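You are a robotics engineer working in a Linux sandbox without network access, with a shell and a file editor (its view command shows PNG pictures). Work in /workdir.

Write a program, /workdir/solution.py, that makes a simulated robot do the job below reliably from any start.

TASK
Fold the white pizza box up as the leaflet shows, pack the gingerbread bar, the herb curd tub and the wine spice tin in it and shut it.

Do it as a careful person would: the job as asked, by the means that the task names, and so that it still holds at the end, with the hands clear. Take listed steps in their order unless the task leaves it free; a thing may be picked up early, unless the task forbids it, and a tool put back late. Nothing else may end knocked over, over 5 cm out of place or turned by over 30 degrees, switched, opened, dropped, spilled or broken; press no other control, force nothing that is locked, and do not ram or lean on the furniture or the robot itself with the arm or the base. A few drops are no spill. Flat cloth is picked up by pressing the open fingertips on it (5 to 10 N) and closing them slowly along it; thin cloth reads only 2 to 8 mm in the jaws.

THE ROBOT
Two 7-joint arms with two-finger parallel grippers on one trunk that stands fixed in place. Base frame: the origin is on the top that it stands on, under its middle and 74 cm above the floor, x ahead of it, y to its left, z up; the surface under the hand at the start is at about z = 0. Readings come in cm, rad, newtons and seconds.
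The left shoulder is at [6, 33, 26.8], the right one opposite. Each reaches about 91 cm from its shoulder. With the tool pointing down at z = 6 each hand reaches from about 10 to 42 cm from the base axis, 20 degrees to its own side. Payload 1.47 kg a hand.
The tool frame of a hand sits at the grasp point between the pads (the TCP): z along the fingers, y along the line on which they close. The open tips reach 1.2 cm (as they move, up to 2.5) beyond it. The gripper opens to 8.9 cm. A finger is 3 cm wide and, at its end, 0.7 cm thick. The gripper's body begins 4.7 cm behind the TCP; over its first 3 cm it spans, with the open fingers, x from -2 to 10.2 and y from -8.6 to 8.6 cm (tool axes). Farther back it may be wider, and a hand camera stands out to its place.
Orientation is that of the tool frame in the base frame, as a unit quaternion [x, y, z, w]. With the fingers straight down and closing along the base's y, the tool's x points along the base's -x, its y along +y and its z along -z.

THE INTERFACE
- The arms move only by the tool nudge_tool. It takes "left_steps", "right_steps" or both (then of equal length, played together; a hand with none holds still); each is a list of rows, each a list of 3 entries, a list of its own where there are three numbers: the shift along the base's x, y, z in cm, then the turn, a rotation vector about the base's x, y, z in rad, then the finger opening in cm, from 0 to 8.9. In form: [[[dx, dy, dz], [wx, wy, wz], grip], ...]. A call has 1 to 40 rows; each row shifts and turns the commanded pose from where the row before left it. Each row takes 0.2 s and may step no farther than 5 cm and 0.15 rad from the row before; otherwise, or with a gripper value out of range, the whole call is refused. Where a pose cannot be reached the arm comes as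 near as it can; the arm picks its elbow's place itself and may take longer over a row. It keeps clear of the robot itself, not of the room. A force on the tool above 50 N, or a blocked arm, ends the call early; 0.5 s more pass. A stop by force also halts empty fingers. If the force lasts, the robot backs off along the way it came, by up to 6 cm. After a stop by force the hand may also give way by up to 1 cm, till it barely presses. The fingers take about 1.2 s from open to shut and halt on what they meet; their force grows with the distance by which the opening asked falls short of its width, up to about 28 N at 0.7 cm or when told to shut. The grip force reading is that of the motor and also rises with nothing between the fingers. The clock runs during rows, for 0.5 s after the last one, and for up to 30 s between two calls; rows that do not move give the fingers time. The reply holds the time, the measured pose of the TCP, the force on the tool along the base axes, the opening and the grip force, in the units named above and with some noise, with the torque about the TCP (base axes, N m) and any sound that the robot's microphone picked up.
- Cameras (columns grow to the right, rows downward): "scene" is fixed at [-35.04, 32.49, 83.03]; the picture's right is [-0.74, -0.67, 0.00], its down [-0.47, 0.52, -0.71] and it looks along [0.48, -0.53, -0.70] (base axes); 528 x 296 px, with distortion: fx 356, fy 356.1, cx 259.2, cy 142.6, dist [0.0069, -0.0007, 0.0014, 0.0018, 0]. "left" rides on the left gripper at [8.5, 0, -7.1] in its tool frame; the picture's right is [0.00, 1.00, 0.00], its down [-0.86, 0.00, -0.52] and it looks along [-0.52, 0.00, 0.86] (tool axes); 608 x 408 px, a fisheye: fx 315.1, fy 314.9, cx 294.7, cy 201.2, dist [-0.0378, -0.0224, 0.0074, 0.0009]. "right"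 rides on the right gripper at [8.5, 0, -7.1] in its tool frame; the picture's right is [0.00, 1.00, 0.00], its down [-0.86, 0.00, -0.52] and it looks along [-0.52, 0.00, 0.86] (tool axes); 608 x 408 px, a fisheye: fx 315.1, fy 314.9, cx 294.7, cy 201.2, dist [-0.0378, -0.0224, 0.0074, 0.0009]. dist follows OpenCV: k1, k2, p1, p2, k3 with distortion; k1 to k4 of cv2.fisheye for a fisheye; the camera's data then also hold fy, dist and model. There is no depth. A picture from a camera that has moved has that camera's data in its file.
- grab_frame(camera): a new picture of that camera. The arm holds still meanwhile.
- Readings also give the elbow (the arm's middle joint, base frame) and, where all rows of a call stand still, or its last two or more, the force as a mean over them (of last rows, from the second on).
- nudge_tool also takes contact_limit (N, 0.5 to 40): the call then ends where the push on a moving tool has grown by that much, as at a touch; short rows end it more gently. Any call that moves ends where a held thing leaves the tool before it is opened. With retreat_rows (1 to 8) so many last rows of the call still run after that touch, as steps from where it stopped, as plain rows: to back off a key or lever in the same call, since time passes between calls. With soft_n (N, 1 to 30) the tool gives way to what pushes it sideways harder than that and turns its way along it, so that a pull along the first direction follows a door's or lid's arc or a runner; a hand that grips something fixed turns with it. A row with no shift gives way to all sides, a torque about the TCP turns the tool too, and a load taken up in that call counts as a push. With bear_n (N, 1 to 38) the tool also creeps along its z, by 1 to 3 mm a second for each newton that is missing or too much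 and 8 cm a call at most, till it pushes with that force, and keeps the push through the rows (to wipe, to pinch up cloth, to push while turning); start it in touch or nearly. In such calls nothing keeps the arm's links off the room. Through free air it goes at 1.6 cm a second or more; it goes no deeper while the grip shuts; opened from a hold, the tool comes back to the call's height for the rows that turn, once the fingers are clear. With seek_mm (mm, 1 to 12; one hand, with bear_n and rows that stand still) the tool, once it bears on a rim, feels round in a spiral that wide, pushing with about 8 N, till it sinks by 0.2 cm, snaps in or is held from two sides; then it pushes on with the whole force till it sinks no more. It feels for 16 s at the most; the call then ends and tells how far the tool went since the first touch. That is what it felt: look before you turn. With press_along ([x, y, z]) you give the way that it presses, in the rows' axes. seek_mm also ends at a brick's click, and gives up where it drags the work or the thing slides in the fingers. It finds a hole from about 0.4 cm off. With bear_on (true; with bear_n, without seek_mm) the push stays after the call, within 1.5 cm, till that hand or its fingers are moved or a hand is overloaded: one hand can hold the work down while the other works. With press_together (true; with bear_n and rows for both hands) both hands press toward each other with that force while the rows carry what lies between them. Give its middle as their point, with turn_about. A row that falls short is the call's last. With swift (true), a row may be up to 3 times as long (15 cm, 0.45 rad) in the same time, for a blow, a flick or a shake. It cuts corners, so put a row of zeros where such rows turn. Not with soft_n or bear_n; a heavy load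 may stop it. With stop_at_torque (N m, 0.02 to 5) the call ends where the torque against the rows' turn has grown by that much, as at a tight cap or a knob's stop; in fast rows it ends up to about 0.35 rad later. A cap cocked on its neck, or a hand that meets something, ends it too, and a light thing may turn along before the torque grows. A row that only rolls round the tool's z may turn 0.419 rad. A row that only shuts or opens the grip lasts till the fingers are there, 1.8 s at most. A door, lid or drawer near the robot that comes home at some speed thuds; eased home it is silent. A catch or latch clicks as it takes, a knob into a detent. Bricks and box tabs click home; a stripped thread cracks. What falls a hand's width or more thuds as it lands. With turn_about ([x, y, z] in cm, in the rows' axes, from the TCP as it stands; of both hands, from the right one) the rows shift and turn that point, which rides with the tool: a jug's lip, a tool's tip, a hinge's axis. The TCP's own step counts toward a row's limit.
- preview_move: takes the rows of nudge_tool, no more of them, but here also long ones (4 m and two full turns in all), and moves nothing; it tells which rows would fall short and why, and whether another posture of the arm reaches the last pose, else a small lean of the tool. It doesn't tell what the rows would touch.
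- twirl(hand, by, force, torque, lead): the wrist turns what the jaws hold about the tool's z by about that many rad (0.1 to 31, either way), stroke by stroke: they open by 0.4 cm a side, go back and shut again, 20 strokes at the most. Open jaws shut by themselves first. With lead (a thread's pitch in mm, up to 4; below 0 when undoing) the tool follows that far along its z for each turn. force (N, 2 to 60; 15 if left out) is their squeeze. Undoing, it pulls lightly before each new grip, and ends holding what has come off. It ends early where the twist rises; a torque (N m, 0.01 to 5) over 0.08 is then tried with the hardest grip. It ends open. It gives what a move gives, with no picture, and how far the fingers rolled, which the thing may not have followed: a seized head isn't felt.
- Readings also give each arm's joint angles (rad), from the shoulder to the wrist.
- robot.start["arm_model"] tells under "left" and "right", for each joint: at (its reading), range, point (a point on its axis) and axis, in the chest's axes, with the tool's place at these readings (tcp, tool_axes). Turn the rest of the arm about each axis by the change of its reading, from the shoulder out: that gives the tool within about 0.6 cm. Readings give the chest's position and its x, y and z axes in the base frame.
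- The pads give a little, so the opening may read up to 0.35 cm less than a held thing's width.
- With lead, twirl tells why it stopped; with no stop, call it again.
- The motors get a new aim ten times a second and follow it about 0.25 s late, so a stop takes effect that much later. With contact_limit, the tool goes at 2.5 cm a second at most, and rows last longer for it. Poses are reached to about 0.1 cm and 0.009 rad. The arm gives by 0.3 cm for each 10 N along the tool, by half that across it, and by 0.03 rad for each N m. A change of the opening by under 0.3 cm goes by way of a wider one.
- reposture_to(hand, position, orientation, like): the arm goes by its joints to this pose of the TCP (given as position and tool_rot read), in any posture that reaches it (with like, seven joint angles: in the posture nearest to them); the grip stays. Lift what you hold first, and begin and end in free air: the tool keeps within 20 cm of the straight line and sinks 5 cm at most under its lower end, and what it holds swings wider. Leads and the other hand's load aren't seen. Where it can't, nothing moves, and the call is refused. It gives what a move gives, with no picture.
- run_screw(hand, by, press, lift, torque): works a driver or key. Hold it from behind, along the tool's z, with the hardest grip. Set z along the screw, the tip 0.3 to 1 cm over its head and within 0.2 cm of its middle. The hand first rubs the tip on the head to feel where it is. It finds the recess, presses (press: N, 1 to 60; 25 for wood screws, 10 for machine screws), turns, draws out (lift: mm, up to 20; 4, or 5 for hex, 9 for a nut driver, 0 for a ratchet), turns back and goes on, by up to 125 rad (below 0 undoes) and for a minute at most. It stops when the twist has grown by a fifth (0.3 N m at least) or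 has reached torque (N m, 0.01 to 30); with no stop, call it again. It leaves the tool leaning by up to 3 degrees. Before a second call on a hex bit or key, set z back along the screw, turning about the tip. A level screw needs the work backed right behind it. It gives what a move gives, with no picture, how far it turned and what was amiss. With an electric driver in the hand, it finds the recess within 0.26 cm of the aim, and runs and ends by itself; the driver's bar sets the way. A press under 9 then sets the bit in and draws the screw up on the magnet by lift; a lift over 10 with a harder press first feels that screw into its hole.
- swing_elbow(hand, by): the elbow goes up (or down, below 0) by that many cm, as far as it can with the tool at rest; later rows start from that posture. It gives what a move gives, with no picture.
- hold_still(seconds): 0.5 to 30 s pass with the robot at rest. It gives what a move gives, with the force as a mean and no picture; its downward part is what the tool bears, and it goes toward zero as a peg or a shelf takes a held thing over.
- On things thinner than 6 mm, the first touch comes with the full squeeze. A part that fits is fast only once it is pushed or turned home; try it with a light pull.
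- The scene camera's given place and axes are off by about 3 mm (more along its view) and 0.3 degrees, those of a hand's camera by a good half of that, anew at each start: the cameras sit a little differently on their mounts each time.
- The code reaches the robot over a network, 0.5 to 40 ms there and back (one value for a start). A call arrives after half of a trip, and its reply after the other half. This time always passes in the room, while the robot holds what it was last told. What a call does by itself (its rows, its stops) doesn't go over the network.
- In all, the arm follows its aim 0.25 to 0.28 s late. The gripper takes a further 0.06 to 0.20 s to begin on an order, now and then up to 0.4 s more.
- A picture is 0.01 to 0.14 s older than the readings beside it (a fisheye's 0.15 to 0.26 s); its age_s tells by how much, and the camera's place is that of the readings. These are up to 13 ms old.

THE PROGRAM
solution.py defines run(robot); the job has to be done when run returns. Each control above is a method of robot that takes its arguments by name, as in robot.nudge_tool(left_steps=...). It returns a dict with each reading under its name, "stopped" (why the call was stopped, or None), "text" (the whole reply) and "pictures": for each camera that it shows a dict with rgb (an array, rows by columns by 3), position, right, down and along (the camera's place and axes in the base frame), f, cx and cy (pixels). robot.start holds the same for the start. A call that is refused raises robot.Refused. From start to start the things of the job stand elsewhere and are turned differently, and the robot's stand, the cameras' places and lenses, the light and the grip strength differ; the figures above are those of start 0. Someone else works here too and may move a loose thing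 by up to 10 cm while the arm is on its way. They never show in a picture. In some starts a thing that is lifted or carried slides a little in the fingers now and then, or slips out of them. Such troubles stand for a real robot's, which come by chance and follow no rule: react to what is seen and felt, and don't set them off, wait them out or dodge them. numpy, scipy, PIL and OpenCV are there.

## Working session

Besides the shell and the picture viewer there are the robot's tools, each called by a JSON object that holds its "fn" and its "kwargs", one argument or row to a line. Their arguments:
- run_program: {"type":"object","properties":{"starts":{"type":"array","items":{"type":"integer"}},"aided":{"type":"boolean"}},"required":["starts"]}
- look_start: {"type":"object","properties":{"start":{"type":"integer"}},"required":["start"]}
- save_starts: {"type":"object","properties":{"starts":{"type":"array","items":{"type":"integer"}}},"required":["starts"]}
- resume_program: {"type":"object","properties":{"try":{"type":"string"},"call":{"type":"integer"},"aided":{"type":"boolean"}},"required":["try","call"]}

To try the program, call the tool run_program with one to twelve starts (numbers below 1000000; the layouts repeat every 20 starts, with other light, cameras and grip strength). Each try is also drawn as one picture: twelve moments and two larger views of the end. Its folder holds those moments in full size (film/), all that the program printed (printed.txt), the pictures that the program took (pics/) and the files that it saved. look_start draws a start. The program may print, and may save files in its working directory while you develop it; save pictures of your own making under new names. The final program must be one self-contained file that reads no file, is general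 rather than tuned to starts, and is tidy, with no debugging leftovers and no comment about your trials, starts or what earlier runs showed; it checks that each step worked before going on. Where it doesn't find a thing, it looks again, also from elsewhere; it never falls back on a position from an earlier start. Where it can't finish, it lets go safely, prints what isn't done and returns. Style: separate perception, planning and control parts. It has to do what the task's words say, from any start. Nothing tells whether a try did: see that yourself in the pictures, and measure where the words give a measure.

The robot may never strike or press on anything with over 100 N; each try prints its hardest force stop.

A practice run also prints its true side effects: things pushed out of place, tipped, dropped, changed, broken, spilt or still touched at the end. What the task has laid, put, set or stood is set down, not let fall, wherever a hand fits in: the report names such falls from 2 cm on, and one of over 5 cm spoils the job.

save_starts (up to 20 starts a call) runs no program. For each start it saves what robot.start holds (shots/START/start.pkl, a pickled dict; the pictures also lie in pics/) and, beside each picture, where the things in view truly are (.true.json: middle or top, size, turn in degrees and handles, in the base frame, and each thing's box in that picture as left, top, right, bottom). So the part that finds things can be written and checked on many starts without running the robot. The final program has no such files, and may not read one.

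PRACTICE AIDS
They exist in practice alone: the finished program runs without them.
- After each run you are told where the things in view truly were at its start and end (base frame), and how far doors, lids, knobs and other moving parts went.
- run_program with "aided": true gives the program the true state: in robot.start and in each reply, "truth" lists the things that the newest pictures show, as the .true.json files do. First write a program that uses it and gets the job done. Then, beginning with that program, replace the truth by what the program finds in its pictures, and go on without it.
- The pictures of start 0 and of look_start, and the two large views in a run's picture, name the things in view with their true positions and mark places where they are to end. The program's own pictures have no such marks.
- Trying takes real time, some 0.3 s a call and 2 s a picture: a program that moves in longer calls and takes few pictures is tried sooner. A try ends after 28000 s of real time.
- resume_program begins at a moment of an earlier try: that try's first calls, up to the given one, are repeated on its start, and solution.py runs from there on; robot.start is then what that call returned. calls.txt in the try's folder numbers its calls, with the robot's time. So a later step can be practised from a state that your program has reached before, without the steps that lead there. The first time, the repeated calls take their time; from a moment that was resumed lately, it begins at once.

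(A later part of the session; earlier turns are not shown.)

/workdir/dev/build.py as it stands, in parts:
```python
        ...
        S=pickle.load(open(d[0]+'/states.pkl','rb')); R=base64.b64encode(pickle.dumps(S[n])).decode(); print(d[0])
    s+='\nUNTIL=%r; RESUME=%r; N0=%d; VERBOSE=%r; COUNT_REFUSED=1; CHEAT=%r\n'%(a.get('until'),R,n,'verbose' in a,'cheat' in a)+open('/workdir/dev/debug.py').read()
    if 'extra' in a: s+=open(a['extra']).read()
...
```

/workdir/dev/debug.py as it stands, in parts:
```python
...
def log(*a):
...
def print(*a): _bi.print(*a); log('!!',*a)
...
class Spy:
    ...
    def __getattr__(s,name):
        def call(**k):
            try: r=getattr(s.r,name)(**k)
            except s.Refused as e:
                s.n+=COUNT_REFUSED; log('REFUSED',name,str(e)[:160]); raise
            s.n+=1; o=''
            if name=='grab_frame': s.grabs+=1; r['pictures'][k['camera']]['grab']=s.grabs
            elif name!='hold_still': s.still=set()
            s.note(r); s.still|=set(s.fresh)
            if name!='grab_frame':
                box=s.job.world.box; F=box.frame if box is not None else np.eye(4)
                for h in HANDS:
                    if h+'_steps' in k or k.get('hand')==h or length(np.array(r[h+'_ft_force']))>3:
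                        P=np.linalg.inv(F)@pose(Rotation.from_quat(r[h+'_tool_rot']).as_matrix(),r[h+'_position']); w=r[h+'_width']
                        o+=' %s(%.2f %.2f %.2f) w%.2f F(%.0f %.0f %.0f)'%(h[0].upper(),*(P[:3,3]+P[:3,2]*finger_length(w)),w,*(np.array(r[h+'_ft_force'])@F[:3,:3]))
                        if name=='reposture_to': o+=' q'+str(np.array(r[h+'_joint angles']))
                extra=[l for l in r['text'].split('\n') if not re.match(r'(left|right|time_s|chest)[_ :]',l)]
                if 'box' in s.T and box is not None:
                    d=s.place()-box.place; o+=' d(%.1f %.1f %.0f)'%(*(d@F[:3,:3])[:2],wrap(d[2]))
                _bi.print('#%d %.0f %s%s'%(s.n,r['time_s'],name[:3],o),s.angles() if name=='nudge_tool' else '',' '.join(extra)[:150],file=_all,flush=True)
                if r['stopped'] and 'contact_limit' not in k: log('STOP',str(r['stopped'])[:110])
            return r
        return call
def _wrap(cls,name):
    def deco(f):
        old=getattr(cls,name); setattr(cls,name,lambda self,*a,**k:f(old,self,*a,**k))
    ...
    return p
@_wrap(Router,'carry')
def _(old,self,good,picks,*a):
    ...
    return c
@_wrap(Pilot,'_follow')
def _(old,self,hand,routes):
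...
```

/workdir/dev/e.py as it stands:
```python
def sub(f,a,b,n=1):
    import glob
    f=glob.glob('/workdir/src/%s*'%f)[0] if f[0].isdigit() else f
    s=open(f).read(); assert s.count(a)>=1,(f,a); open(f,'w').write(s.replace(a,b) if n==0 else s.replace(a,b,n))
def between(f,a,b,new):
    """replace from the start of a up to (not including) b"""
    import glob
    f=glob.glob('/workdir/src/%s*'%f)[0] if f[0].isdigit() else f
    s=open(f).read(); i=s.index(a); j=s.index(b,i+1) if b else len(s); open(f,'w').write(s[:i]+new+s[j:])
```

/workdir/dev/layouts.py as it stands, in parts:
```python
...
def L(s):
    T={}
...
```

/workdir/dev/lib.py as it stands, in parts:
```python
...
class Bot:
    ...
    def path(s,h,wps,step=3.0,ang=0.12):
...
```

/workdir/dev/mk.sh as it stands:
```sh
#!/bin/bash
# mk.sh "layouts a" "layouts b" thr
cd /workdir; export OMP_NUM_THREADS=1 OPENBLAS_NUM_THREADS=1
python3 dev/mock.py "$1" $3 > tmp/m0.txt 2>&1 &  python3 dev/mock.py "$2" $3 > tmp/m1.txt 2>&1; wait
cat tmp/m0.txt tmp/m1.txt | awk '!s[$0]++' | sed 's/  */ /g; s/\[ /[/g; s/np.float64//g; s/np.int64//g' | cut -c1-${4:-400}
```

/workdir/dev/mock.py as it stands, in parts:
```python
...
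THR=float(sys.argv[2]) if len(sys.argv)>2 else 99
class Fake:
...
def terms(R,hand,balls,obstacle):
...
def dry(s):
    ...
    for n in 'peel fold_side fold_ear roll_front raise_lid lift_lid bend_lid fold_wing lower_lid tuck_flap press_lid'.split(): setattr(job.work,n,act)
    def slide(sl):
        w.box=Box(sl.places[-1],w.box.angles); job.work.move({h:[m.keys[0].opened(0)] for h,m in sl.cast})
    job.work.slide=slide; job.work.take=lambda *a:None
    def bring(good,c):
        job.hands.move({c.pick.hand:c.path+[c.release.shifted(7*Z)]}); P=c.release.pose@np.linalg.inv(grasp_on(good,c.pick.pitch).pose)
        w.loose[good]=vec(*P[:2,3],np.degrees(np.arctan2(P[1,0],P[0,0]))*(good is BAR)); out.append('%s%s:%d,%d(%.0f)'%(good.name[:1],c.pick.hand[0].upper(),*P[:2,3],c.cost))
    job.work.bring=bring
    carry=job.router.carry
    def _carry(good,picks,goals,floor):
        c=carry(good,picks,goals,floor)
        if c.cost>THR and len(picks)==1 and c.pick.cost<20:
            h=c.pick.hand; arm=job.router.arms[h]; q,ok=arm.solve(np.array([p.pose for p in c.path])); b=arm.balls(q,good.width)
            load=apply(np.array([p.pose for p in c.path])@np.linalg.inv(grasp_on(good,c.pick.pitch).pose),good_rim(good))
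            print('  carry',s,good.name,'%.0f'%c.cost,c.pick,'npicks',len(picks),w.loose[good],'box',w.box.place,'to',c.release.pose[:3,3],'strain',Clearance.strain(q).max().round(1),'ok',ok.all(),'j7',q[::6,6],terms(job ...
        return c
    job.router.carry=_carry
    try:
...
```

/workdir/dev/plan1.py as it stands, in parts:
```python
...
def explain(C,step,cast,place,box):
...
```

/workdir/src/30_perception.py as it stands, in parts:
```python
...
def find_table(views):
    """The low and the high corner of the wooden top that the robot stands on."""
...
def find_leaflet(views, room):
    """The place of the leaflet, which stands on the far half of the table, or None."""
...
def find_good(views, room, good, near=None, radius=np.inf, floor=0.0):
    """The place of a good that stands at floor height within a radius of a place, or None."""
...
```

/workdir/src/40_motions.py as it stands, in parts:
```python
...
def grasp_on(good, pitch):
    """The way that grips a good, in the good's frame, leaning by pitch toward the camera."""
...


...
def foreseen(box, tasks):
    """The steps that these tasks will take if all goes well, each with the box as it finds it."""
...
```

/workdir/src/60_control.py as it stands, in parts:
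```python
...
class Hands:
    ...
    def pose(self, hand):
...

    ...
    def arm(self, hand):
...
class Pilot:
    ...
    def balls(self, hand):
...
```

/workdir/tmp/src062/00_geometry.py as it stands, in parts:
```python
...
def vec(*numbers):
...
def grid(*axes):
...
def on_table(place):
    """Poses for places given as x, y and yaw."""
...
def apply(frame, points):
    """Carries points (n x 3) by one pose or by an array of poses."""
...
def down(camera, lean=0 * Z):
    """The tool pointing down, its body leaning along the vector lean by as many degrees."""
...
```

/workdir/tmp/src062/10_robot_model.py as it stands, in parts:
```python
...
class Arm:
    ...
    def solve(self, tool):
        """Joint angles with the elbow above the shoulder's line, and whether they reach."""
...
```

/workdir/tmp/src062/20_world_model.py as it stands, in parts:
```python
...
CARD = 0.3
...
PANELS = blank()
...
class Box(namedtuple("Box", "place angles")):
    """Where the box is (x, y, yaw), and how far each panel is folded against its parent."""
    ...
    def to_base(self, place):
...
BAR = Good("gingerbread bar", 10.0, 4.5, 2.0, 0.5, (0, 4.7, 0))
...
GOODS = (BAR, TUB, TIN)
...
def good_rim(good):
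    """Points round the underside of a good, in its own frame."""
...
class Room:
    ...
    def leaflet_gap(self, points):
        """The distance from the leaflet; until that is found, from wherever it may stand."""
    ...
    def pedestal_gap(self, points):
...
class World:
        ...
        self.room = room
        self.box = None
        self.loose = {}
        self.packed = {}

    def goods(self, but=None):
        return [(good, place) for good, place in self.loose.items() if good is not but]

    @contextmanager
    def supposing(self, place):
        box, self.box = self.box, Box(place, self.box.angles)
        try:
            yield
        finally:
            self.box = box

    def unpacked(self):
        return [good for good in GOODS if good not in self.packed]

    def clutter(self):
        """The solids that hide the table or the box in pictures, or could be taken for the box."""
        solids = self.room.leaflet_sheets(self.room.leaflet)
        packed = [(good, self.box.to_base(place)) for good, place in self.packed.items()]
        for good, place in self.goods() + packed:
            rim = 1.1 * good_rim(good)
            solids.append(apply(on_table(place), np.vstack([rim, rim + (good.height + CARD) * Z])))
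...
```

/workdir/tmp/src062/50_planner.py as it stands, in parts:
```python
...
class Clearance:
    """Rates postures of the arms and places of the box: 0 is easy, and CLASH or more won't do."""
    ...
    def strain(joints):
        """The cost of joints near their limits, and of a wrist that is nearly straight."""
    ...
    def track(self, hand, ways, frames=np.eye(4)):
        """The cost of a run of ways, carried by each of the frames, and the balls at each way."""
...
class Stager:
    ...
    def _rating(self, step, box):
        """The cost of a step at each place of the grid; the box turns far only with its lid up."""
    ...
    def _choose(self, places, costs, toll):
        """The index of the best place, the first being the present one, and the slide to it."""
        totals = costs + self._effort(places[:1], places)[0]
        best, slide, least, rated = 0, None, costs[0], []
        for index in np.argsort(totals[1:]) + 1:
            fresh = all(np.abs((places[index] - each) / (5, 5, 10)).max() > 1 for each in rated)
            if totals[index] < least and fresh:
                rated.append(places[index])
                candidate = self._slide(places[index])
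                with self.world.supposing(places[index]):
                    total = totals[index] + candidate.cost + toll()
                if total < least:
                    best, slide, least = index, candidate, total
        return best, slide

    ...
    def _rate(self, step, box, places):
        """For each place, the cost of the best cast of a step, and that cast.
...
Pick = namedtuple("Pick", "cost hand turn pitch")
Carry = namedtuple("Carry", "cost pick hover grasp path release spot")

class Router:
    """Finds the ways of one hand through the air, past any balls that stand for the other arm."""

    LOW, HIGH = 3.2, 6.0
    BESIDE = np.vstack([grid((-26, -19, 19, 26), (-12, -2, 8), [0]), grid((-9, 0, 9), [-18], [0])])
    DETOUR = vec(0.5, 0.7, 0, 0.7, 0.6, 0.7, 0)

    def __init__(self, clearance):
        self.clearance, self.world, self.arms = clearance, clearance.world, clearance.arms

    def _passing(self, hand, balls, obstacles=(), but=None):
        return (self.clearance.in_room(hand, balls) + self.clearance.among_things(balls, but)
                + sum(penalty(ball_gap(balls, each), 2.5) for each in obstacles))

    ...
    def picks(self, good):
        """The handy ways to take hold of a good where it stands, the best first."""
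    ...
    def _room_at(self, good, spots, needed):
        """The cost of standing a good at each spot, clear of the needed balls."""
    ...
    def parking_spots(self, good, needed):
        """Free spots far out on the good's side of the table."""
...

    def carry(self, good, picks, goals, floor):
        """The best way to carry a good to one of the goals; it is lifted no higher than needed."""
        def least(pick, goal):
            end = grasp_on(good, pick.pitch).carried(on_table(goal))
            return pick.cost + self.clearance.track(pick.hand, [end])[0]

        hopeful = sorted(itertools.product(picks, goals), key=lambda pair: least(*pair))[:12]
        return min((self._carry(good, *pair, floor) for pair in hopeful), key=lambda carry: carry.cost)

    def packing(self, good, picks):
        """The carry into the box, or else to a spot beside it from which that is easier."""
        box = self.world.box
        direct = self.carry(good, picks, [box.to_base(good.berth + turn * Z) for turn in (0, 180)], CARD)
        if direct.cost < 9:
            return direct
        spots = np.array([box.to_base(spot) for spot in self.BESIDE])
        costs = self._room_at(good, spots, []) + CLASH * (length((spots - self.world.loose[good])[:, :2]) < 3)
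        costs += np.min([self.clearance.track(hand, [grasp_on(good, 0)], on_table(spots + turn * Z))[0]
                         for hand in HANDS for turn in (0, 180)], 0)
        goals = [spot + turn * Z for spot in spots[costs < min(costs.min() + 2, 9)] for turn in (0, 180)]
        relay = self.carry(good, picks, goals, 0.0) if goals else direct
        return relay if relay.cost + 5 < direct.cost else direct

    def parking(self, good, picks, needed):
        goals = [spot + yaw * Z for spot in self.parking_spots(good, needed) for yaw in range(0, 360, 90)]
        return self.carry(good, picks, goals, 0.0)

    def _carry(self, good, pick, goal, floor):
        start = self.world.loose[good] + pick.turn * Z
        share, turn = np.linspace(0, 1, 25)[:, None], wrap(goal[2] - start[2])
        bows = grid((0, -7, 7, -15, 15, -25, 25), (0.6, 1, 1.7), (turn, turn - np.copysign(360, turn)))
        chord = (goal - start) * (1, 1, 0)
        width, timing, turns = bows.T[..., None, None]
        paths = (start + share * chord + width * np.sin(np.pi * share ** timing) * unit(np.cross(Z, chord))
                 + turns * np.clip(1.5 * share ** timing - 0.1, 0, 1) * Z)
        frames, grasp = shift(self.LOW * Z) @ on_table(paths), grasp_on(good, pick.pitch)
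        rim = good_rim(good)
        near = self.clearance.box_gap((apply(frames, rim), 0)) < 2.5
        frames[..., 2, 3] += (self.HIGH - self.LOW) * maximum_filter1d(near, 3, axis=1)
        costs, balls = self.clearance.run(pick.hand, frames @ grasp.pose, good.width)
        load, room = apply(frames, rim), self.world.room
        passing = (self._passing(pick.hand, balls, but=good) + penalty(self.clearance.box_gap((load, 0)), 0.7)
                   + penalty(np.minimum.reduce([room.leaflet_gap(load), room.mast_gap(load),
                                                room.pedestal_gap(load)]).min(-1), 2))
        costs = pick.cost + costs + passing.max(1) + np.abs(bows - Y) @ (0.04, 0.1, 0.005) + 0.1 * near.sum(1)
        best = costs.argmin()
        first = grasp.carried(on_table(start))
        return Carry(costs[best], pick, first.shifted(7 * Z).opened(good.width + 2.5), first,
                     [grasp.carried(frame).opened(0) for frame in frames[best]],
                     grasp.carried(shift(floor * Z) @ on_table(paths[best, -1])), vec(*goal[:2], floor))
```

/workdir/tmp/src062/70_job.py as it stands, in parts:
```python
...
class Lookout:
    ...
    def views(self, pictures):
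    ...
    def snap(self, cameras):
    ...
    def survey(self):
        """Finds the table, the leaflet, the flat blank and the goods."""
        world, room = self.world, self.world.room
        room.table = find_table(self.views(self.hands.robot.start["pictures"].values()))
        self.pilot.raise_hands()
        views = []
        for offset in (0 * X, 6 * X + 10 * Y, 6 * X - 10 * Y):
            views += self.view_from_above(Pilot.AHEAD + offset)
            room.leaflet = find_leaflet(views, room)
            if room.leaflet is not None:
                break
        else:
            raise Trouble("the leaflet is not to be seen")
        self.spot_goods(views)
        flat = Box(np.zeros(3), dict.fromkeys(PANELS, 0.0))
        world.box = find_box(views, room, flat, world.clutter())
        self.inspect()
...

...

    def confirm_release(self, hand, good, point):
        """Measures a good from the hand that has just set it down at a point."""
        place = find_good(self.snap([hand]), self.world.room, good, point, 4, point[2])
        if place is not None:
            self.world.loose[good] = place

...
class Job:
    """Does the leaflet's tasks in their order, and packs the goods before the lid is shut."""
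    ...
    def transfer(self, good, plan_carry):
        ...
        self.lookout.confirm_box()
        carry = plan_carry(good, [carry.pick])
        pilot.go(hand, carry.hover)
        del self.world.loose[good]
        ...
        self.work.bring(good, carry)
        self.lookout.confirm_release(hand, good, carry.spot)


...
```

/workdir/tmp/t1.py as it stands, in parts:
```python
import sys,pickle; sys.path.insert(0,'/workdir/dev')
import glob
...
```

```bash
cd /workdir; grep -h "carry" runs/062_start8/log.txt runs/062_start13/log.txt runs/061_start5/log.txt | cut -c1-140; cat > tmp/ed.py <<'E'
import sys; sys.path.insert(0,'/workdir/dev')
from e import *
between('20','    @contextmanager\n    def supposing','    def unpacked','''    @contextmanager
    def supposing(self, **changes):
        known = dict(vars(self))
        vars(self).update(changes)
        try:
            yield
        finally:
            vars(self).update(known)

''')
sub('50','with self.world.supposing(places[index]):','with self.world.supposing(box=self.world.box._replace(place=places[index])):')
sub('50','"cost pick hover grasp path release spot"','"cost pick hover grasp path release goal floor"')
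sub('50','''    BESIDE = np.vstack([grid((-26, -19, 19, 26), (-12, -2, 8), [0]), grid((-9, 0, 9), [-18], [0])])
''','''    RELAY_COST = 6.0
    RELAY_SPOTS = grid(np.arange(12, 45, 6), np.arange(-48, 43, 6), [0])
''')
between('50','    def carry(self, good, picks','        start = self.world.loose[good] + pick.turn','''    def packing(self, good, picks):
        """The carry into the box, or else to a spot on the table from which that is easier."""
        best = self._berthing(good, picks)
        least = best.cost - self.RELAY_COST
        if least < 3:
            return best
        spots = self.RELAY_SPOTS[self._room_at(good, self.RELAY_SPOTS, []) < 3]
        relays = [self._best_carry(good, picks, spot + grid([0], [0], range(0, 360, 45)), 0.0, 4) for spot in spots]
        for relay in sorted(relays, key=lambda carry: carry.cost):
            if relay.cost + 1.5 < least:
                with self.world.supposing(loose={**self.world.loose, good: relay.goal}):
                    total = relay.cost + self._berthing(good, self.picks(good)).cost
                if total < least:
                    best, least = relay, total
        return best

    def parking(self, good, picks, needed):
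        goals = [spot + yaw * Z for spot in self.parking_spots(good, needed) for yaw in range(0, 360, 90)]
        return self._best_carry(good, picks, goals, 0.0)

    def _berthing(self, good, picks):
        goals = [self.world.box.to_base(good.berth + turn * Z) for turn in (0, 180)]
        return self._best_carry(good, picks, goals, CARD)

    def _best_carry(self, good, picks, goals, floor, count=12):
        """The best of so many carries, those that end most easily at one of the goals."""
        ends = [pick.cost + self.clearance.track(pick.hand, [grasp_on(good, pick.pitch)], on_table(goals))[0]
                for pick in picks]
        hopeful = zip(*np.unravel_index(np.argsort(ends, axis=None)[:count], np.shape(ends)))
        return min((self.carry(good, picks[p], goals[g], floor) for p, g in hopeful), key=lambda carry: carry.cost)

    def carry(self, good, pick, goal, floor):
        """The best way to carry a good to a place at floor height; it is lifted no higher than needed."""
''')
sub('50','vec(*goal[:2], floor))','goal, floor)')
sub('70','''        carry = plan_carry(good, [carry.pick])
''','''        carry = self.router.carry(good, carry.pick, carry.goal, carry.floor)
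''')
sub('70','self.lookout.confirm_release(hand, good, carry.spot)','self.lookout.confirm_release(hand, good, carry.goal, carry.floor)')
sub('70','''    def confirm_release(self, hand, good, point):
        """Measures a good from the hand that has just set it down at a point."""
        place = find_good(self.snap([hand]), self.world.room, good, point, 4, point[2])
''','''    def confirm_release(self, hand, good, goal, floor):
        """Measures a good from the hand that has just set it down."""
        place = find_good(self.snap([hand]), self.world.room, good, goal, 4, floor)
''')
sub('70','''        room.table = find_table(self.views(self.hands.robot.start["pictures"].values()))
''','''        first = self.views(self.hands.robot.start["pictures"].values())
        room.table = find_table(first)
''')
sub('70','''            room.leaflet = find_leaflet(views, room)
''','''            room.table = find_table(first + views)
            room.leaflet = find_leaflet(views, room)
''')
between('dev/debug.py',"@_wrap(Router,'carry')","@_wrap(Pilot,'_follow')","""@_wrap(Work,'take')
def _(old,self,good,c):
    p=c.grasp.pose[:2,3]
    log('  carry',good.name,c.pick.hand,c.pick.turn,c.pick.pitch,'c%.1f'%c.cost,p,'to',c.goal,('true %s'%SPY.place(good.name)) if good.name in SPY.T else '')
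    return old(self,good,c)
""")
between('dev/mock.py',"    carry=job.router.carry\n","            h=c.pick.hand;","""    def _take(good,c):
        if c.cost>THR:
""")
sub('dev/mock.py',"'npicks',len(picks),w.loose[good],","c.grasp.pose[:2,3],")
sub('dev/mock.py',"""        return c
    job.router.carry=_carry
""","""    job.work.take=_take
""")
E
python3 tmp/ed.py; time dev/mk.sh "(16,10)" "(9,4)" 8 420
```

```text
#98   carry wine spice tin right 0 0 c1.0 [29.5  6.5  0. ] to [42. 28.] err [-0.1  0.1 75. ]
#148   carry herb curd tub left 315 12 c1.1 [24.5 17.   0. ] to [50.  23.6] err [  0.2  -0.  111. ]
#617   carry gingerbread bar right 180 24 c4.8 [ 16.3 -57.2 132. ] to [30.7 20.6] err [ -0.    0.1 181. ]
#659   carry herb curd tub left 60 24 c10.1 [50.1 24.1  0. ] to [21.8 15.8] err [ -0.   0. 156.]
#659   carry herb curd tub left 60 24 c46.5 [50.1 24.1  0. ] to [22.   0.1] err [ -0.   0. 156.]
#703   carry wine spice tin left 0 12 c2.6 [42.1 28.1  0. ] to [28.8 23.3] err [ 0.   0.1 78. ]
#486   carry gingerbread bar right 0 24 c3.6 [ 31.  -40.8  10. ] to [24.6 -7.1] err [  0.   0. 181.]
#513   carry herb curd tub right 330 24 c3.5 [17.6 39.6  0. ] to [ 17.7 -10.5] err [  0.  -0. -80.]
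#537   carry wine spice tin left 240 0 c2.7 [44.3 28.2  0. ] to [17.7 -4.7] err [ 0.1  0.3 83. ]
#539   carry gingerbread bar right 180 12 c52.8 [ 27.9 -54.   92. ] to [33.4 19.5] err [  0.2   0.2 180. ]
#539   carry gingerbread bar right 180 12 c2.2 [ 27.9 -54.   92. ] to [10.   9.6] err [  0.2   0.2 180. ]
#564   carry gingerbread bar right 0 0 c2.4 [ 9.7  9.8 18. ] to [33.8 19.6] err [-0.2  0.2  2. ]
#587   carry herb curd tub left 225 24 c4.3 [-0.5 14.7  0. ] to [29.4 25.6] err [ -0.1   0.  -71. ]
#613   carry wine spice tin right 0 12 c3.7 [19.2 35.1  0. ] to [35.4 27.3] err [  0.    0.3 -53. ]
 slide 11.5 [[24. 16. 165. ]
 [18. -4. 142.5]
 [12. -8. 120. ]] lying [0. 0. 0. 0. 0.4 0.6 3.6 3.6 3.6 3.5 3.3 3.6 11.1]
 slide [24. 16. 165.] lying [0.0]
 left SideGrip tip[-8.1 0. 2.2] cam[0. -1. 0.] own 0.0 box 5.4(k1 b18) c [0. 0.] leaf 2.2 mast 19.2 ped 10.5 tab 5.9 j5 [-0. -0.] j6 [0.7 0.5] j7 [1.9 1.9] 
 slide [18. -4. 142.5] lying [3.6]
 left SideGrip tip[-8.1 0. 2.2] cam[0. -1. 0.] own 0.0 box 5.4(k1 b18) c [0. 0.] leaf 4.5 mast 11.3 ped 17.3 tab 5.9 j5 [-0. -0.] j6 [0.7 0.6] j7 [2.1 2.1] 
 slide [12. -8. 120.] lying [11.1]
 left SideGrip tip[-8.1 0. 2.2] cam[0. -1. 0.] own 0.0 box 5.4(k1 b18) c [0. 0.] leaf 9.9 mast 5.4 ped 8.3 tab 5.9 j5 [-0. -0.] j6 [0.8 0.6] j7 [1.9 1.9] 
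 route right 157 [32. -17.4 34.7] [40. -17.4 44.7] [-8.3 -32.2 51. ] [-0.1 -0.2 0. 1.8 0.8 1.9 -1.4] [-2.7 -0.5 -0. 1.7 -0.3 2.5 -2.8] leaf 15.6(0, 1) wall -1.6(30, 20) mast 4.8(26, 26) ped 18.2(33, 3) box 17.1 other 8.4 wrist 0.6 | other at [15.7 -1.6 39.5]
Could not lift the lid, as there is no free way for the right hand.
16 78s v5 sight 0.95 0.88 >16,16,180(1) peelL1 >18,16,165(2) sideL3 hL:46,52(1) >24,16,165(0) peelR1 sideR3 >18,12,150(1) earL3 wL:34,56(1) >30,28,135(0) earL3 earR0 >24,16,165(0) earR1 peelL1 rontL4 gL:34,-40(2) >12,-8,120(11) ~r157 ~r157 FAIL there is no free way for the right hand
 carry 10 gingerbread bar 32 Pick(cost=(2.465783602879072), hand='right', turn=(0), pitch=24) [8. -57.2] box [22. 12. 255.] to [11.4 -17.4 3.1] strain 2.4 ok True j7 [0.3 0.1 -0.1 0. -0.5] leaf 17.6(24, 1) wall 1.5(0, 20) mast 3.5(24, 18) ped 4.3(24, 23) box 15.8 other 142.9 wrist 15.8 load 19.0 goods [42.1, 63.5]
10 90s v2 sight 0.95 0.90 peelR3 sideL1 >26,0,150(0) peelR3 sideR2 wL:34,52(1) >34,24,135(0) earL0 earL1 earR0 earR1 peelL0 rontL1 >26,8,165(1) lidR2 lidR2 lidR2 >22,12,255(0) wingL0 wingR1 pkR0 gR:11,-18(32) pkR0 gL:26,10(3) pkR1 hR:18,9(3) pkR1 wL:20,15(3) lidL1 flapL2 lidL0
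 carry 9 herb curd tub 9 Pick(cost=(4.622018022576982), hand='left', turn=(345), pitch=0) [0.4 10. ] box [18. 12. 255.] to [14.9 9.4 3.3] strain 2.5 ok True j7 [2.6 2.6 2.6 2.7 2.5] leaf 15.9(24, 9) wall 40.8(24, 9) mast 1.9(0, 5) ped 4.3(3, 23) box 1.5 other 177.7 wrist 15.6 load 0.8 goods [32.3]
9 89s v0 sight 0.96 0.97 >16,-8,165(1) peelR2 sideR3 wL:46,36(1) >24,12,165(1) peelR2 sideR1 earL1 >20,-3,165(0) earL3 earR4 >24,12,150(1) earR1 peelL0 rontL2 >20,4,180(5) lidR1 lidR2 lidR1 >18,12,255(0) wingL0 wingR1 pkR0 gR:12,-6(5) pkR0 gL:22,10(3) pkR1 hL:14,9(9) pkR1 wL:16,15(3) >32,28,300(0) lidL2 flapR0 lidR0
4 110s v1 sight 0.95 0.82 >28,0,165(1) peelL1 sideL0 peelR1 sideR1 earL0 earL2 >30,8,165(0) earR0 earR0 peelL0 rontL1 lidR0 lidR1 lidR1 >26,8,255(0) wingL0 wingR0 pkR0 gR:24,-24(6) pkR0 gL:30,6(3) pkR1 hR:22,5(4) pkR1 wR:24,11(3) lidL1 flapR0 lidL0
real	3m19.826s
user	5m37.338s
sys	0m11.238s
```

```bash
cd /workdir; sed -n 172,231p src/40_motions.py; sed -n '/^def desc/,/^def main/p' dev/plan1.py; sed -n '/def lift_lid/,/def fold_wing/p' src/60_control.py
```

```text
    TILT = 20
    WIDE = 7.0

    def __init__(self, sx, camera):
        fingers = -cos(10) * Z - sin(10) * sx * X
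        self.grasp = tip_at(vec(4.5 * sx, -8.3, 1.6), pointing(fingers, camera))
        self.above = self.grasp.shifted(8 * Z).opened(self.WIDE)
        self.press = Press(0, 0, camera, 4 * Y)
        self.keys = [self.above.opened(3.5), self.grasp.opened(self.WIDE), tilted(self.grasp, self.TILT), self.press.contact]
        self.touches = FrontRoll.touches


class FlapGrip(Motion):
    """Pinches the flap from its free edge, and with it sets the back wall, the lid and the flap.

    A stance is the three angles. The hand is skewed sideways, so that it passes the other one.
    """

    touches = ["lid", "flap", wing_of(-1), wing_of(1)]

    def __init__(self, skew, camera, capture, stances, tilt=0):
        self.skew, self.camera, self.stances, self.tilt = skew, camera, stances, tilt
        self.opening = 7.0 if tilt else 5.0
        self.capture = capture
        self.grasp = tilted(self.at(capture), tilt)
        self.cost = abs(abs(skew) - 25) / 30
        self.keys = [self.grasp.backed(7).opened(self.opening), self.grasp.opened(self.opening),
                     *map(self.at, stances), self.at(stances[-1]).backed(7).opened(4)]

    def at(self, stance, slack=0.0):
        back, lid, flap = stance
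        edge = slope(back + lid + flap)
        point = (lid_point(back, lid, LID + slack) + (1.2 + 0.75 * abs(sin(self.skew))) * edge
                 + 2 * np.sign(self.skew) * X)
        return tip_at(point, pointing(-cos(self.skew) * edge - sin(self.skew) * X, self.camera))


class WingGrip(Motion):
    """Pinches a wing of the raised lid and rolls it far in."""

    def __init__(self, sx, sense, back, lid, now):
        self.sx, self.sense, self.back, self.lid = sx, sense, back, lid
        self.touches = [wing_of(sx), "lid", "flap"]
        self.cost = 0.3 * (sense > 0)
        first = max(35, now)
        self.grasp = self.at(first)
        self.roll = [self.at(angle) for angle in stages(first, 125, 7)]
        self.release = [self.at(angle) for angle in (110, 95, 80, 68)]
        self.keys = [self.grasp.backed(6).opened(6.5), self.grasp.opened(6.5), self.at(80),
                     self.roll[-1], self.release[-1].backed(7).opened(2.5)]

    def at(self, angle):
        across = cos(angle) * self.sx * X + sin(angle) * slope(self.back + self.lid + 90)
        fingers = -cos(48) * slope(self.back + self.lid) - sin(48) * across
        point = lid_point(self.back, self.lid, 8.7) + self.sx * WING_X * X + 2.4 * across
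        return tip_at(point, pointing(fingers, self.sense * across))


class WingPeg(Motion):
    """One of two closed hands that squeeze the wings and carry the lid until they are inside.
def desc(m):
    k=m.keys[1] if len(m.keys)>1 else m.keys[0]
    return '%s tip%s cam%s'%(type(m).__name__,apply(k.pose,np.array([[0,0,2.4]]))[0],k.pose[:3,0])
def explain(C,step,cast,place,box):
    f=on_table(place); room=C.world.room; shapes=[box.folded(s) for s in step.shapes]
    print(' ',step.name,place,'lying',[round(float(C.lying(s,f)[0]),1) for s in shapes])
    B=[]
    for h,m in cast:
        q,ok=C.arms[h].solve(f@np.array([k.pose for k in m.keys])); b=C.arms[h].balls(q,[k.grip for k in m.keys]); c=C.strain(q)+C.in_room(h,b); B.append(merged(b))
        g=lambda fn,sl=slice(None):(fn(b[0][:,sl])-b[1][sl]).min()
        cs,rs=swept(m.keys); gg=np.min([s.gap(cs,m.touches)-rs for s in shapes],0)
        print('   ',h,desc(m),'own %.1f box %.1f(k%d b%d)'%(m.cost,gg.min(),*divmod(gg.argmin(),20)),'c',c,'leaf %.1f mast %.1f ped %.1f tab %.1f'%(g(room.leaflet_gap),g(room.mast_gap),g(room.pedestal_gap,Arm.BEFORE_ELBOW),g(lambda p:p[...,2],Arm.BEHIND_FINGERS)),'j5',q[:,4],'j6',q[:,5],'j7',q[:,6],'' if ok.all() else 'UNREACH')
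    if len(B)==2:
        D=length(B[0][0][:,None]-B[1][0])-np.add.outer(B[0][1],B[1][1]); i,j=np.unravel_index(D.argmin(),D.shape)
        print('    hands %.1f arms %.1f'%(ball_gap(*[swept(m.keys) for _,m in cast]),D.min()),divmod(i,31),divmod(j,31))

def explain_slide(C,sl,box):
    print('  slide %.1f'%sl.cost,sl.places[[0,6,12]],'lying',C.lying(box,on_table(sl.places))[0])
    for k in (0,6,12): explain(C,Step('slide',0,0,[{}],0,0),sl.cast,sl.places[k],box)
def main(starts,thr=99):
    def lift_lid(self, worker, helper):
        (hand, grip), (holder, tray) = worker, helper
        self.pinch(holder, tray.grasp, 1.4)
        self.move({holder: [tilted(tray.grasp, tilt) for tilt in np.linspace(0, tray.TILT, 5)]}, settle=2)
        self.pinch(hand, grip.grasp, 0.6)
        lowering = stages((tray.TILT, 0, *grip.capture), (0, -0.6, *grip.stances[0]), 8)
        self.move({holder: [tilted(tray.grasp, tilt) for tilt, *_ in lowering],
                   hand: [tilted(grip.at(stance, slack), tilt) for tilt, slack, *stance in lowering]})
        self.unpinch(holder, tray.WIDE)
        self.move({holder: [tray.above, tray.above.opened(0), tray.press.contact.backed(7)]})
        self.hold(holder, tray.press, 25)
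        self._bend(hand, grip, grip.stances, 5, -0.6)
        self.withdraw((holder, tray.press))
        return True

    def raise_lid(self, worker, helper):
        """A pull keeps the lid in line with the back wall, so that it is the wall that bends."""
        return self.bend_lid(worker, helper, 6)

    def bend_lid(self, worker, helper, pull=0):
        hand, grip = worker
        self.hold(*helper, 22 + pull)
        self.pinch(hand, grip.grasp, 0.6)
        self._bend(hand, grip, [grip.capture, *grip.stances], pull, 0.0)
        self.withdraw(helper)
        return True

    def _bend(self, hand, grip, stances, pull, slack):
        """Leads the pinched flap through stances, and keeps up a pull along the lid."""
        for start, end in zip(stances, stances[1:]):
            slack += np.clip(GIVE * (pull + self.force(hand) @ slope(start[0] + start[1])), -0.8, 0.5)
            self.move({hand: [grip.at(stance, slack) for stance in stages(start, end, 6)]}, settle=2)
            if self.hands.width(hand) < 0.12:
                raise Trouble("the flap has slipped out of the fingers")
        self.unpinch(hand, 4)
        self.move({hand: grip.keys[-1:]})

    def fold_wing(self, worker, helper):
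```

```bash
cd /workdir; cat > tmp/t5.py <<'E'
import sys; sys.argv=['x','()','8']
exec(open('dev/mock.py').read())
def setup(s):
    T,d=L(s); robot=Fake(d); job=Job(robot); w=job.world; lo=job.lookout
    pl=lambda n:vec(*T[n]['centre'][:2],T[n]['yaw']%360)
    w.room.table=find_table(lo.views(d['pictures'].values()))
    w.room.leaflet=pl('leaflet'); w.box=Box(pl('white pizza box'),dict.fromkeys(PANELS,0)); w.loose={g:pl(g.name) for g in GOODS}
    return job,w
job,w=setup(16); w.loose={}
later=foreseen(w.box,job.tasks)
G=job.stager.GRID
for step,box in later:
    if 'lid' in step.name and 'wings' not in step.name and 'press' not in step.name:
        r=job.stager._rating(step,box); i=np.argsort(r)[:6]; print(step.name,[(tuple(map(int,G[k])),round(r[k],1)) for k in i])
        if step.action=='lift_lid':
            for k in i[:4]:
                c,casts=job.stager._rate(step,box,G[k:k+1]); explain(job.stager.clearance,step,casts[0],G[k],box)
job,w=setup(10); w.box=Box(vec(22,12,255),later[-3][1].angles); w.loose={BAR:w.loose[BAR]}
for pk in job.router.picks(BAR):
    c=job.router.carry(BAR,pk,vec(12,-18,180),0); P=np.array([p.pose for p in c.path]); q,ok=job.router.arms[pk.hand].solve(P)
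    load=apply(P@np.linalg.inv(grasp_on(BAR,pk.pitch).pose),good_rim(BAR))
    print(pk,c.cost,np.abs(np.diff(q,axis=0)).max(0),w.room.pedestal_gap(load).min(),P[::4,:2,3].tolist())
E
python3 tmp/t5.py | cut -c1-330
```

```text
lift the lid [((12, -8, 120), np.float64(11.1)), ((28, 28, 165), np.float64(52.5)), ((14, -8, 120), np.float64(73.5)), ((30, 28, 150), np.float64(80.0)), ((24, 28, 165), np.float64(80.0)), ((26, 28, 165), np.float64(80.0))]
  lift the lid [ 12.  -8. 120.] lying [11.1, 11.1, 11.1]
    right FlapGrip tip[ 2.  29.3 11.6] cam[ 0.9 -0.3 -0.3] own 0.0 box 17.2(k2 b3) c [0. 0. 0. 0. 0. 0. 0.] leaf 32.4 mast 7.6 ped 13.0 tab 9.8 j5 [-0.2 -0.2 -0.2 -0.2 -0.2 -0.3 -0.2] j6 [1.8 1.6 1.6 1.6 1.6 1.7 1.8] j7 [1.  1.  0.9 0.7 0.4 1.  1. ] 
    left TrayTilt tip[-4.5 -8.3  1.6] cam[-1.   0.  -0.2] own 0.0 box 1.3(k1 b5) c [0. 0. 0. 0.] leaf 2.3 mast 2.2 ped 10.6 tab 3.9 j5 [ 0.   0.   0.5 -0.1] j6 [1.  0.8 0.9 0.5] j7 [ 0.1  0.1 -0.4  0.5] 
    hands 9.6 arms 9.0 (np.int64(4), np.int64(9)) (np.int64(3), np.int64(20))
  lift the lid [ 28.  28. 165.] lying [0.8, 0.0, 0.0]
    right FlapGrip tip[-2.  29.3 11.6] cam[-0.9 -0.3 -0.3] own 0.0 box 17.2(k2 b2) c [3.6 0.  0.  0.  0.  0.  7.7] leaf 2.8 mast 15.0 ped 3.0 tab 9.8 j5 [1.1 1.4 1.3 1.  0.7 1.4 1.1] j6 [1.1 0.8 0.8 0.8 0.9 0.8 1. ] j7 [-0.2 -0.3 -0.2  0.3  0.7 -0.3 -0.1] 
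    left TrayTilt tip[-4.5 -8.3  1.6] cam[-1.   0.  -0.2] own 0.0 box 1.3(k1 b5) c [ 0.   0.   0.  23.9] leaf 5.3 mast 18.4 ped 3.5 tab 3.9 j5 [-0.1 -0.1  0.3 -0.2] j6 [1.  0.6 0.8 0.4] j7 [-0.2 -0.2 -0.8  0.2] 
    hands 9.6 arms 9.1 (np.int64(4), np.int64(8)) (np.int64(3), np.int64(20))
  lift the lid [ 14.  -8. 120.] lying [43.6, 41.7, 9.5]
    right FlapGrip tip[ 2.  29.3 11.6] cam[ 0.9 -0.3 -0.3] own 0.0 box 17.2(k2 b3) c [0. 0. 0. 0. 0. 0. 0.] leaf 32.3 mast 6.6 ped 12.0 tab 9.8 j5 [-0.2 -0.2 -0.2 -0.2 -0.2 -0.3 -0.2] j6 [1.7 1.6 1.6 1.6 1.7 1.7 1.8] j7 [1.  1.  0.9 0.7 0.4 1.  1. ] 
    left TrayTilt tip[-4.5 -8.3  1.6] cam[-1.   0.  -0.2] own 0.0 box 1.3(k1 b5) c [0.  0.  9.9 0. ] leaf 0.6 mast 3.9 ped 11.7 tab 3.9 j5 [ 0.   0.   0.4 -0.1] j6 [1.  0.8 0.9 0.5] j7 [ 0.1  0.1 -0.4  0.5] 
    hands 9.6 arms 9.0 (np.int64(4), np.int64(9)) (np.int64(3), np.int64(20))
  lift the lid [ 30.  28. 150.] lying [0.0, 0.0, 0.0]
    right FlapGrip tip[ 2.  29.3 11.6] cam[-0.9  0.3  0.3] own 0.0 box 17.2(k2 b0) c [108.8 122.9 221.9 168.1   0.6 234.3 204.5] leaf 22.5 mast -5.0 ped 9.5 tab 9.8 j5 [-1.  -1.3 -1.2 -0.9 -0.7 -1.3 -1.1] j6 [1.1 0.9 0.9 0.9 1.  0.9 1.1] j7 [-2.9 -2.8 -2.9  2.9  2.5 -2.8 -2.9] 
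    left TrayTilt tip[-4.5 -8.3  1.6] cam[-1.   0.  -0.2] own 0.0 box 1.3(k1 b5) c [0. 0. 0. 3.] leaf 3.9 mast 18.3 ped 4.9 tab 3.9 j5 [-0.1 -0.1  0.2 -0.2] j6 [0.9 0.7 0.9 0.4] j7 [-0.4 -0.4 -0.8 -0.1] 
    hands 9.6 arms 3.0 (np.int64(4), np.int64(17)) (np.int64(2), np.int64(30))
raise the back wall and the lid [((24, 16, 165), np.float64(3.2)), ((28, 28, 165), np.float64(3.9)), ((22, 16, 165), np.float64(8.2)), ((28, 24, 165), np.float64(9.5)), ((20, 28, 165), np.float64(28.3)), ((30, 24, 165), np.float64(29.5))]
crease the lid and fold in the flap [((16, 4, 180), np.float64(0.9)), ((18, 4, 180), np.float64(1.3)), ((14, 4, 180), np.float64(1.6)), ((26, 12, 165), np.float64(2.1)), ((20, 8, 180), np.float64(2.6)), ((12, 8, 195), np.float64(6.2))]
Pick(cost=np.float64(1.0727329715728164), hand='right', turn=np.int64(0), pitch=12) 532.5458651211053 [6.2 0.2 0.  0.1 0.  0.1 0.4] 1.0420985166778376 [[8.285079270336293, -56.74394506468752], [5.163142527259413, -50.006225135848055], [-2.206601126757536, -42.8537009396099], [-10.567638025721594, -35.57628028790464], [-14.443799
Pick(cost=np.float64(1.5024081854910811), hand='right', turn=np.int64(180), pitch=-12) 125.78359634350257 [0.2 0.1 0.  0.1 0.  0.  0.2] 4.850560696265864 [[8.285079270336293, -56.74394506468752], [11.091574649515756, -50.546577021991205], [16.5240759757242, -44.62516947852856], [22.631485393091843, -38.717281473167255], [26.0708
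Pick(cost=np.float64(2.465783602879072), hand='right', turn=np.int64(0), pitch=24) 405.271450260044 [6.2 0.1 0.  0.1 0.1 0.1 0.2] 1.2607433749528436 [[8.015234933070307, -57.17578627508048], [-3.9615990589719017, -49.55891432650163], [-12.645772337679475, -42.15686433342752], [-15.504769851135341, -35.248134006362825], [-11.6380
Pick(cost=np.float64(3.6907266512670285), hand='right', turn=np.int64(0), pitch=0) 452.28544165335694 [0.2 0.1 0.  0.1 0.  0.1 0.4] 3.6116203337896486 [[8.5, -56.4], [11.306495379179463, -50.20263195730368], [16.635382059391354, -44.235169371732724], [22.54629781467957, -38.320756311233815], [25.77113700906714, -32.1615185641944
Pick(cost=np.float64(3.6907266512670285), hand='right', turn=np.int64(180), pitch=0) 451.3854416533569 [0.2 0.1 0.  0.1 0.  0.1 0.2] 4.850560696265866 [[8.5, -56.4], [11.306495379179463, -50.20263195730368], [16.635382059391354, -44.235169371732724], [22.54629781467957, -38.320756311233815], [25.77113700906714, -32.1615185641944
Pick(cost=np.float64(4.151590378826651), hand='right', turn=np.int64(180), pitch=-24) 60.810358208340126 [0.2 0.1 0.  0.1 0.  0.  0.1] 0.22526896196697965 [[8.015234933070307, -57.17578627508048], [9.6360438877985, -50.870347855155536], [12.667677094347333, -44.77607823059989], [16.180417399825103, -38.617403075825074], [18.4804
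```

```bash
cd /workdir; cat > tmp/t6.py <<'E'
exec(open('tmp/t5.py').read().split('job,w=setup(16)')[0])
job,w=setup(10); later=foreseen(w.box,job.tasks); w.box=Box(vec(22,12,255),later[-3][1].angles); w.loose={BAR:w.loose[BAR]}
R=job.router; print(w.room.leaflet); picks=R.picks(BAR)
room=R._room_at(BAR,R.RELAY_SPOTS,[])
for spot in R.RELAY_SPOTS[room<3]:
    if spot[1]>0: continue
    c=R._best_carry(BAR,picks,spot+grid([0],[0],range(0,360,45)),0.,4)
    with w.supposing(loose={BAR:c.goal}): d=R._berthing(BAR,R.picks(BAR))
    print(c.goal,'%.0f'%c.cost,tuple(map(str,c.pick[1:])),'%.0f'%d.cost,tuple(map(str,d.pick[1:])))
E
python3 tmp/t6.py | cut -c1-200
```

```text
[ 41.2 -22.7 255. ]
[ 12. -48. 270.] 5 ('right', '0', '24') 128 ('right', '0', '24')
[ 12. -18. 135.] 32 ('right', '0', '24') 3 ('left', '180', '0')
[ 12. -12.  45.] 73 ('right', '0', '24') 3 ('left', '180', '0')
[ 12.  -6. 180.] 81 ('right', '180', '-12') 3 ('left', '180', '0')
[ 18. -48. 315.] 3 ('right', '0', '12') 46 ('right', '0', '24')
[ 18. -24. 270.] 54 ('right', '180', '-24') 2 ('left', '0', '0')
[ 18. -18.  90.] 74 ('right', '0', '24') 2 ('left', '180', '0')
[ 18. -12. 135.] 48 ('right', '0', '12') 3 ('left', '180', '0')
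[18. -6. 45.] 56 ('right', '0', '12') 3 ('left', '180', '0')
[ 24.  -6. 135.] 120 ('right', '0', '12') 4 ('left', '180', '12')
```

```bash
cd /workdir; cat > tmp/t6.py <<'E'
exec(open('tmp/t5.py').read().split('job,w=setup(16)')[0])
job,w=setup(10); later=foreseen(w.box,job.tasks); w.box=Box(vec(22,12,255),later[-3][1].angles); w.loose={BAR:w.loose[BAR]}
R=job.router; picks=R.picks(BAR)
for spot in ((12,-18),(18,-18),(18,-24),(18,-12),(22,-30)):
    cs=sorted((R.carry(BAR,p,vec(*spot,y),0.) for p in picks for y in range(0,360,30)),key=lambda c:c.cost)
    for c in cs[:2]:
        P=np.array([p.pose for p in c.path]); arm=R.arms['right']; q,ok=arm.solve(P); b=arm.balls(q,4.5)
        load=apply(P@np.linalg.inv(grasp_on(BAR,c.pick.pitch).pose),good_rim(BAR))
        print(c.goal,'%.0f'%c.cost,tuple(map(str,c.pick[1:])),'strain %.1f'%Clearance.strain(q).max(),terms(R,'right',b,(np.zeros((1,3))-99,vec(1))),'load ped %.1f leaf %.1f'%(w.room.pedestal_gap(load).min(),w.room.leaflet_gap(load).min()))
E
python3 tmp/t6.py | cut -c1-220
```

```text
[ 12. -18. 120.] 33 ('right', '0', '24') strain 1.9  leaf 17.2(24, 1) wall 1.5(0, 20) mast 2.4(23, 18) ped 4.6(8, 1) box 13.1 other 143.1 wrist 16.4 load ped 0.8 leaf 14.5
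[ 12. -18.  90.] 35 ('right', '0', '24') strain 1.9  leaf 16.6(24, 9) wall 1.5(0, 20) mast 2.1(23, 18) ped 4.4(8, 1) box 10.2 other 143.5 wrist 16.3 load ped 0.7 leaf 16.0
[ 18. -18. 150.] 9 ('right', '180', '-24') strain 2.9  leaf 3.5(15, 17) wall 1.5(0, 20) mast 15.1(24, 18) ped 2.4(24, 21) box 14.8 other 151.7 wrist 16.2 load ped 3.1 leaf 2.7
[ 18. -18. 180.] 29 ('right', '180', '-24') strain 23.2  leaf 2.5(17, 17) wall 1.5(0, 20) mast 13.6(9, 28) ped 2.6(11, 21) box 14.3 other 151.7 wrist 15.0 load ped 3.0 leaf 2.6
[ 18. -24. 150.] 29 ('right', '180', '-24') strain 23.3  leaf 2.6(19, 17) wall 1.5(0, 20) mast 15.8(10, 28) ped 2.0(24, 21) box 20.2 other 151.7 wrist 14.7 load ped 3.8 leaf 1.9
[ 18. -24. 180.] 33 ('right', '180', '-24') strain 26.1  leaf 1.5(18, 17) wall 1.5(0, 20) mast 16.6(9, 28) ped 2.6(22, 18) box 19.3 other 151.7 wrist 17.4 load ped 3.0 leaf 1.6
[ 18. -12. 150.] 9 ('right', '180', '-24') strain 2.9  leaf 4.3(10, 9) wall 1.5(0, 20) mast 11.0(24, 18) ped 3.1(14, 21) box 9.9 other 151.7 wrist 15.8 load ped 3.2 leaf 3.5
[ 18. -12. 180.] 10 ('right', '180', '-24') strain 3.7  leaf 3.2(14, 17) wall 1.5(0, 20) mast 11.8(24, 18) ped 2.4(12, 18) box 9.9 other 151.7 wrist 17.4 load ped 2.4 leaf 3.2
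[ 22. -30. 120.] 13 ('right', '180', '-24') strain 4.3  leaf 4.3(24, 9) wall 1.5(0, 20) mast 15.6(13, 28) ped 1.3(15, 18) box 27.0 other 151.7 wrist 15.1 load ped 1.2 leaf 3.1
[ 22. -30. 300.] 24 ('right', '0', '24') strain 2.9  leaf 0.7(24, 18) wall 1.5(0, 20) mast 15.6(13, 28) ped 2.2(24, 21) box 27.6 other 148.7 wrist 15.1 load ped 1.2 leaf 3.1
```

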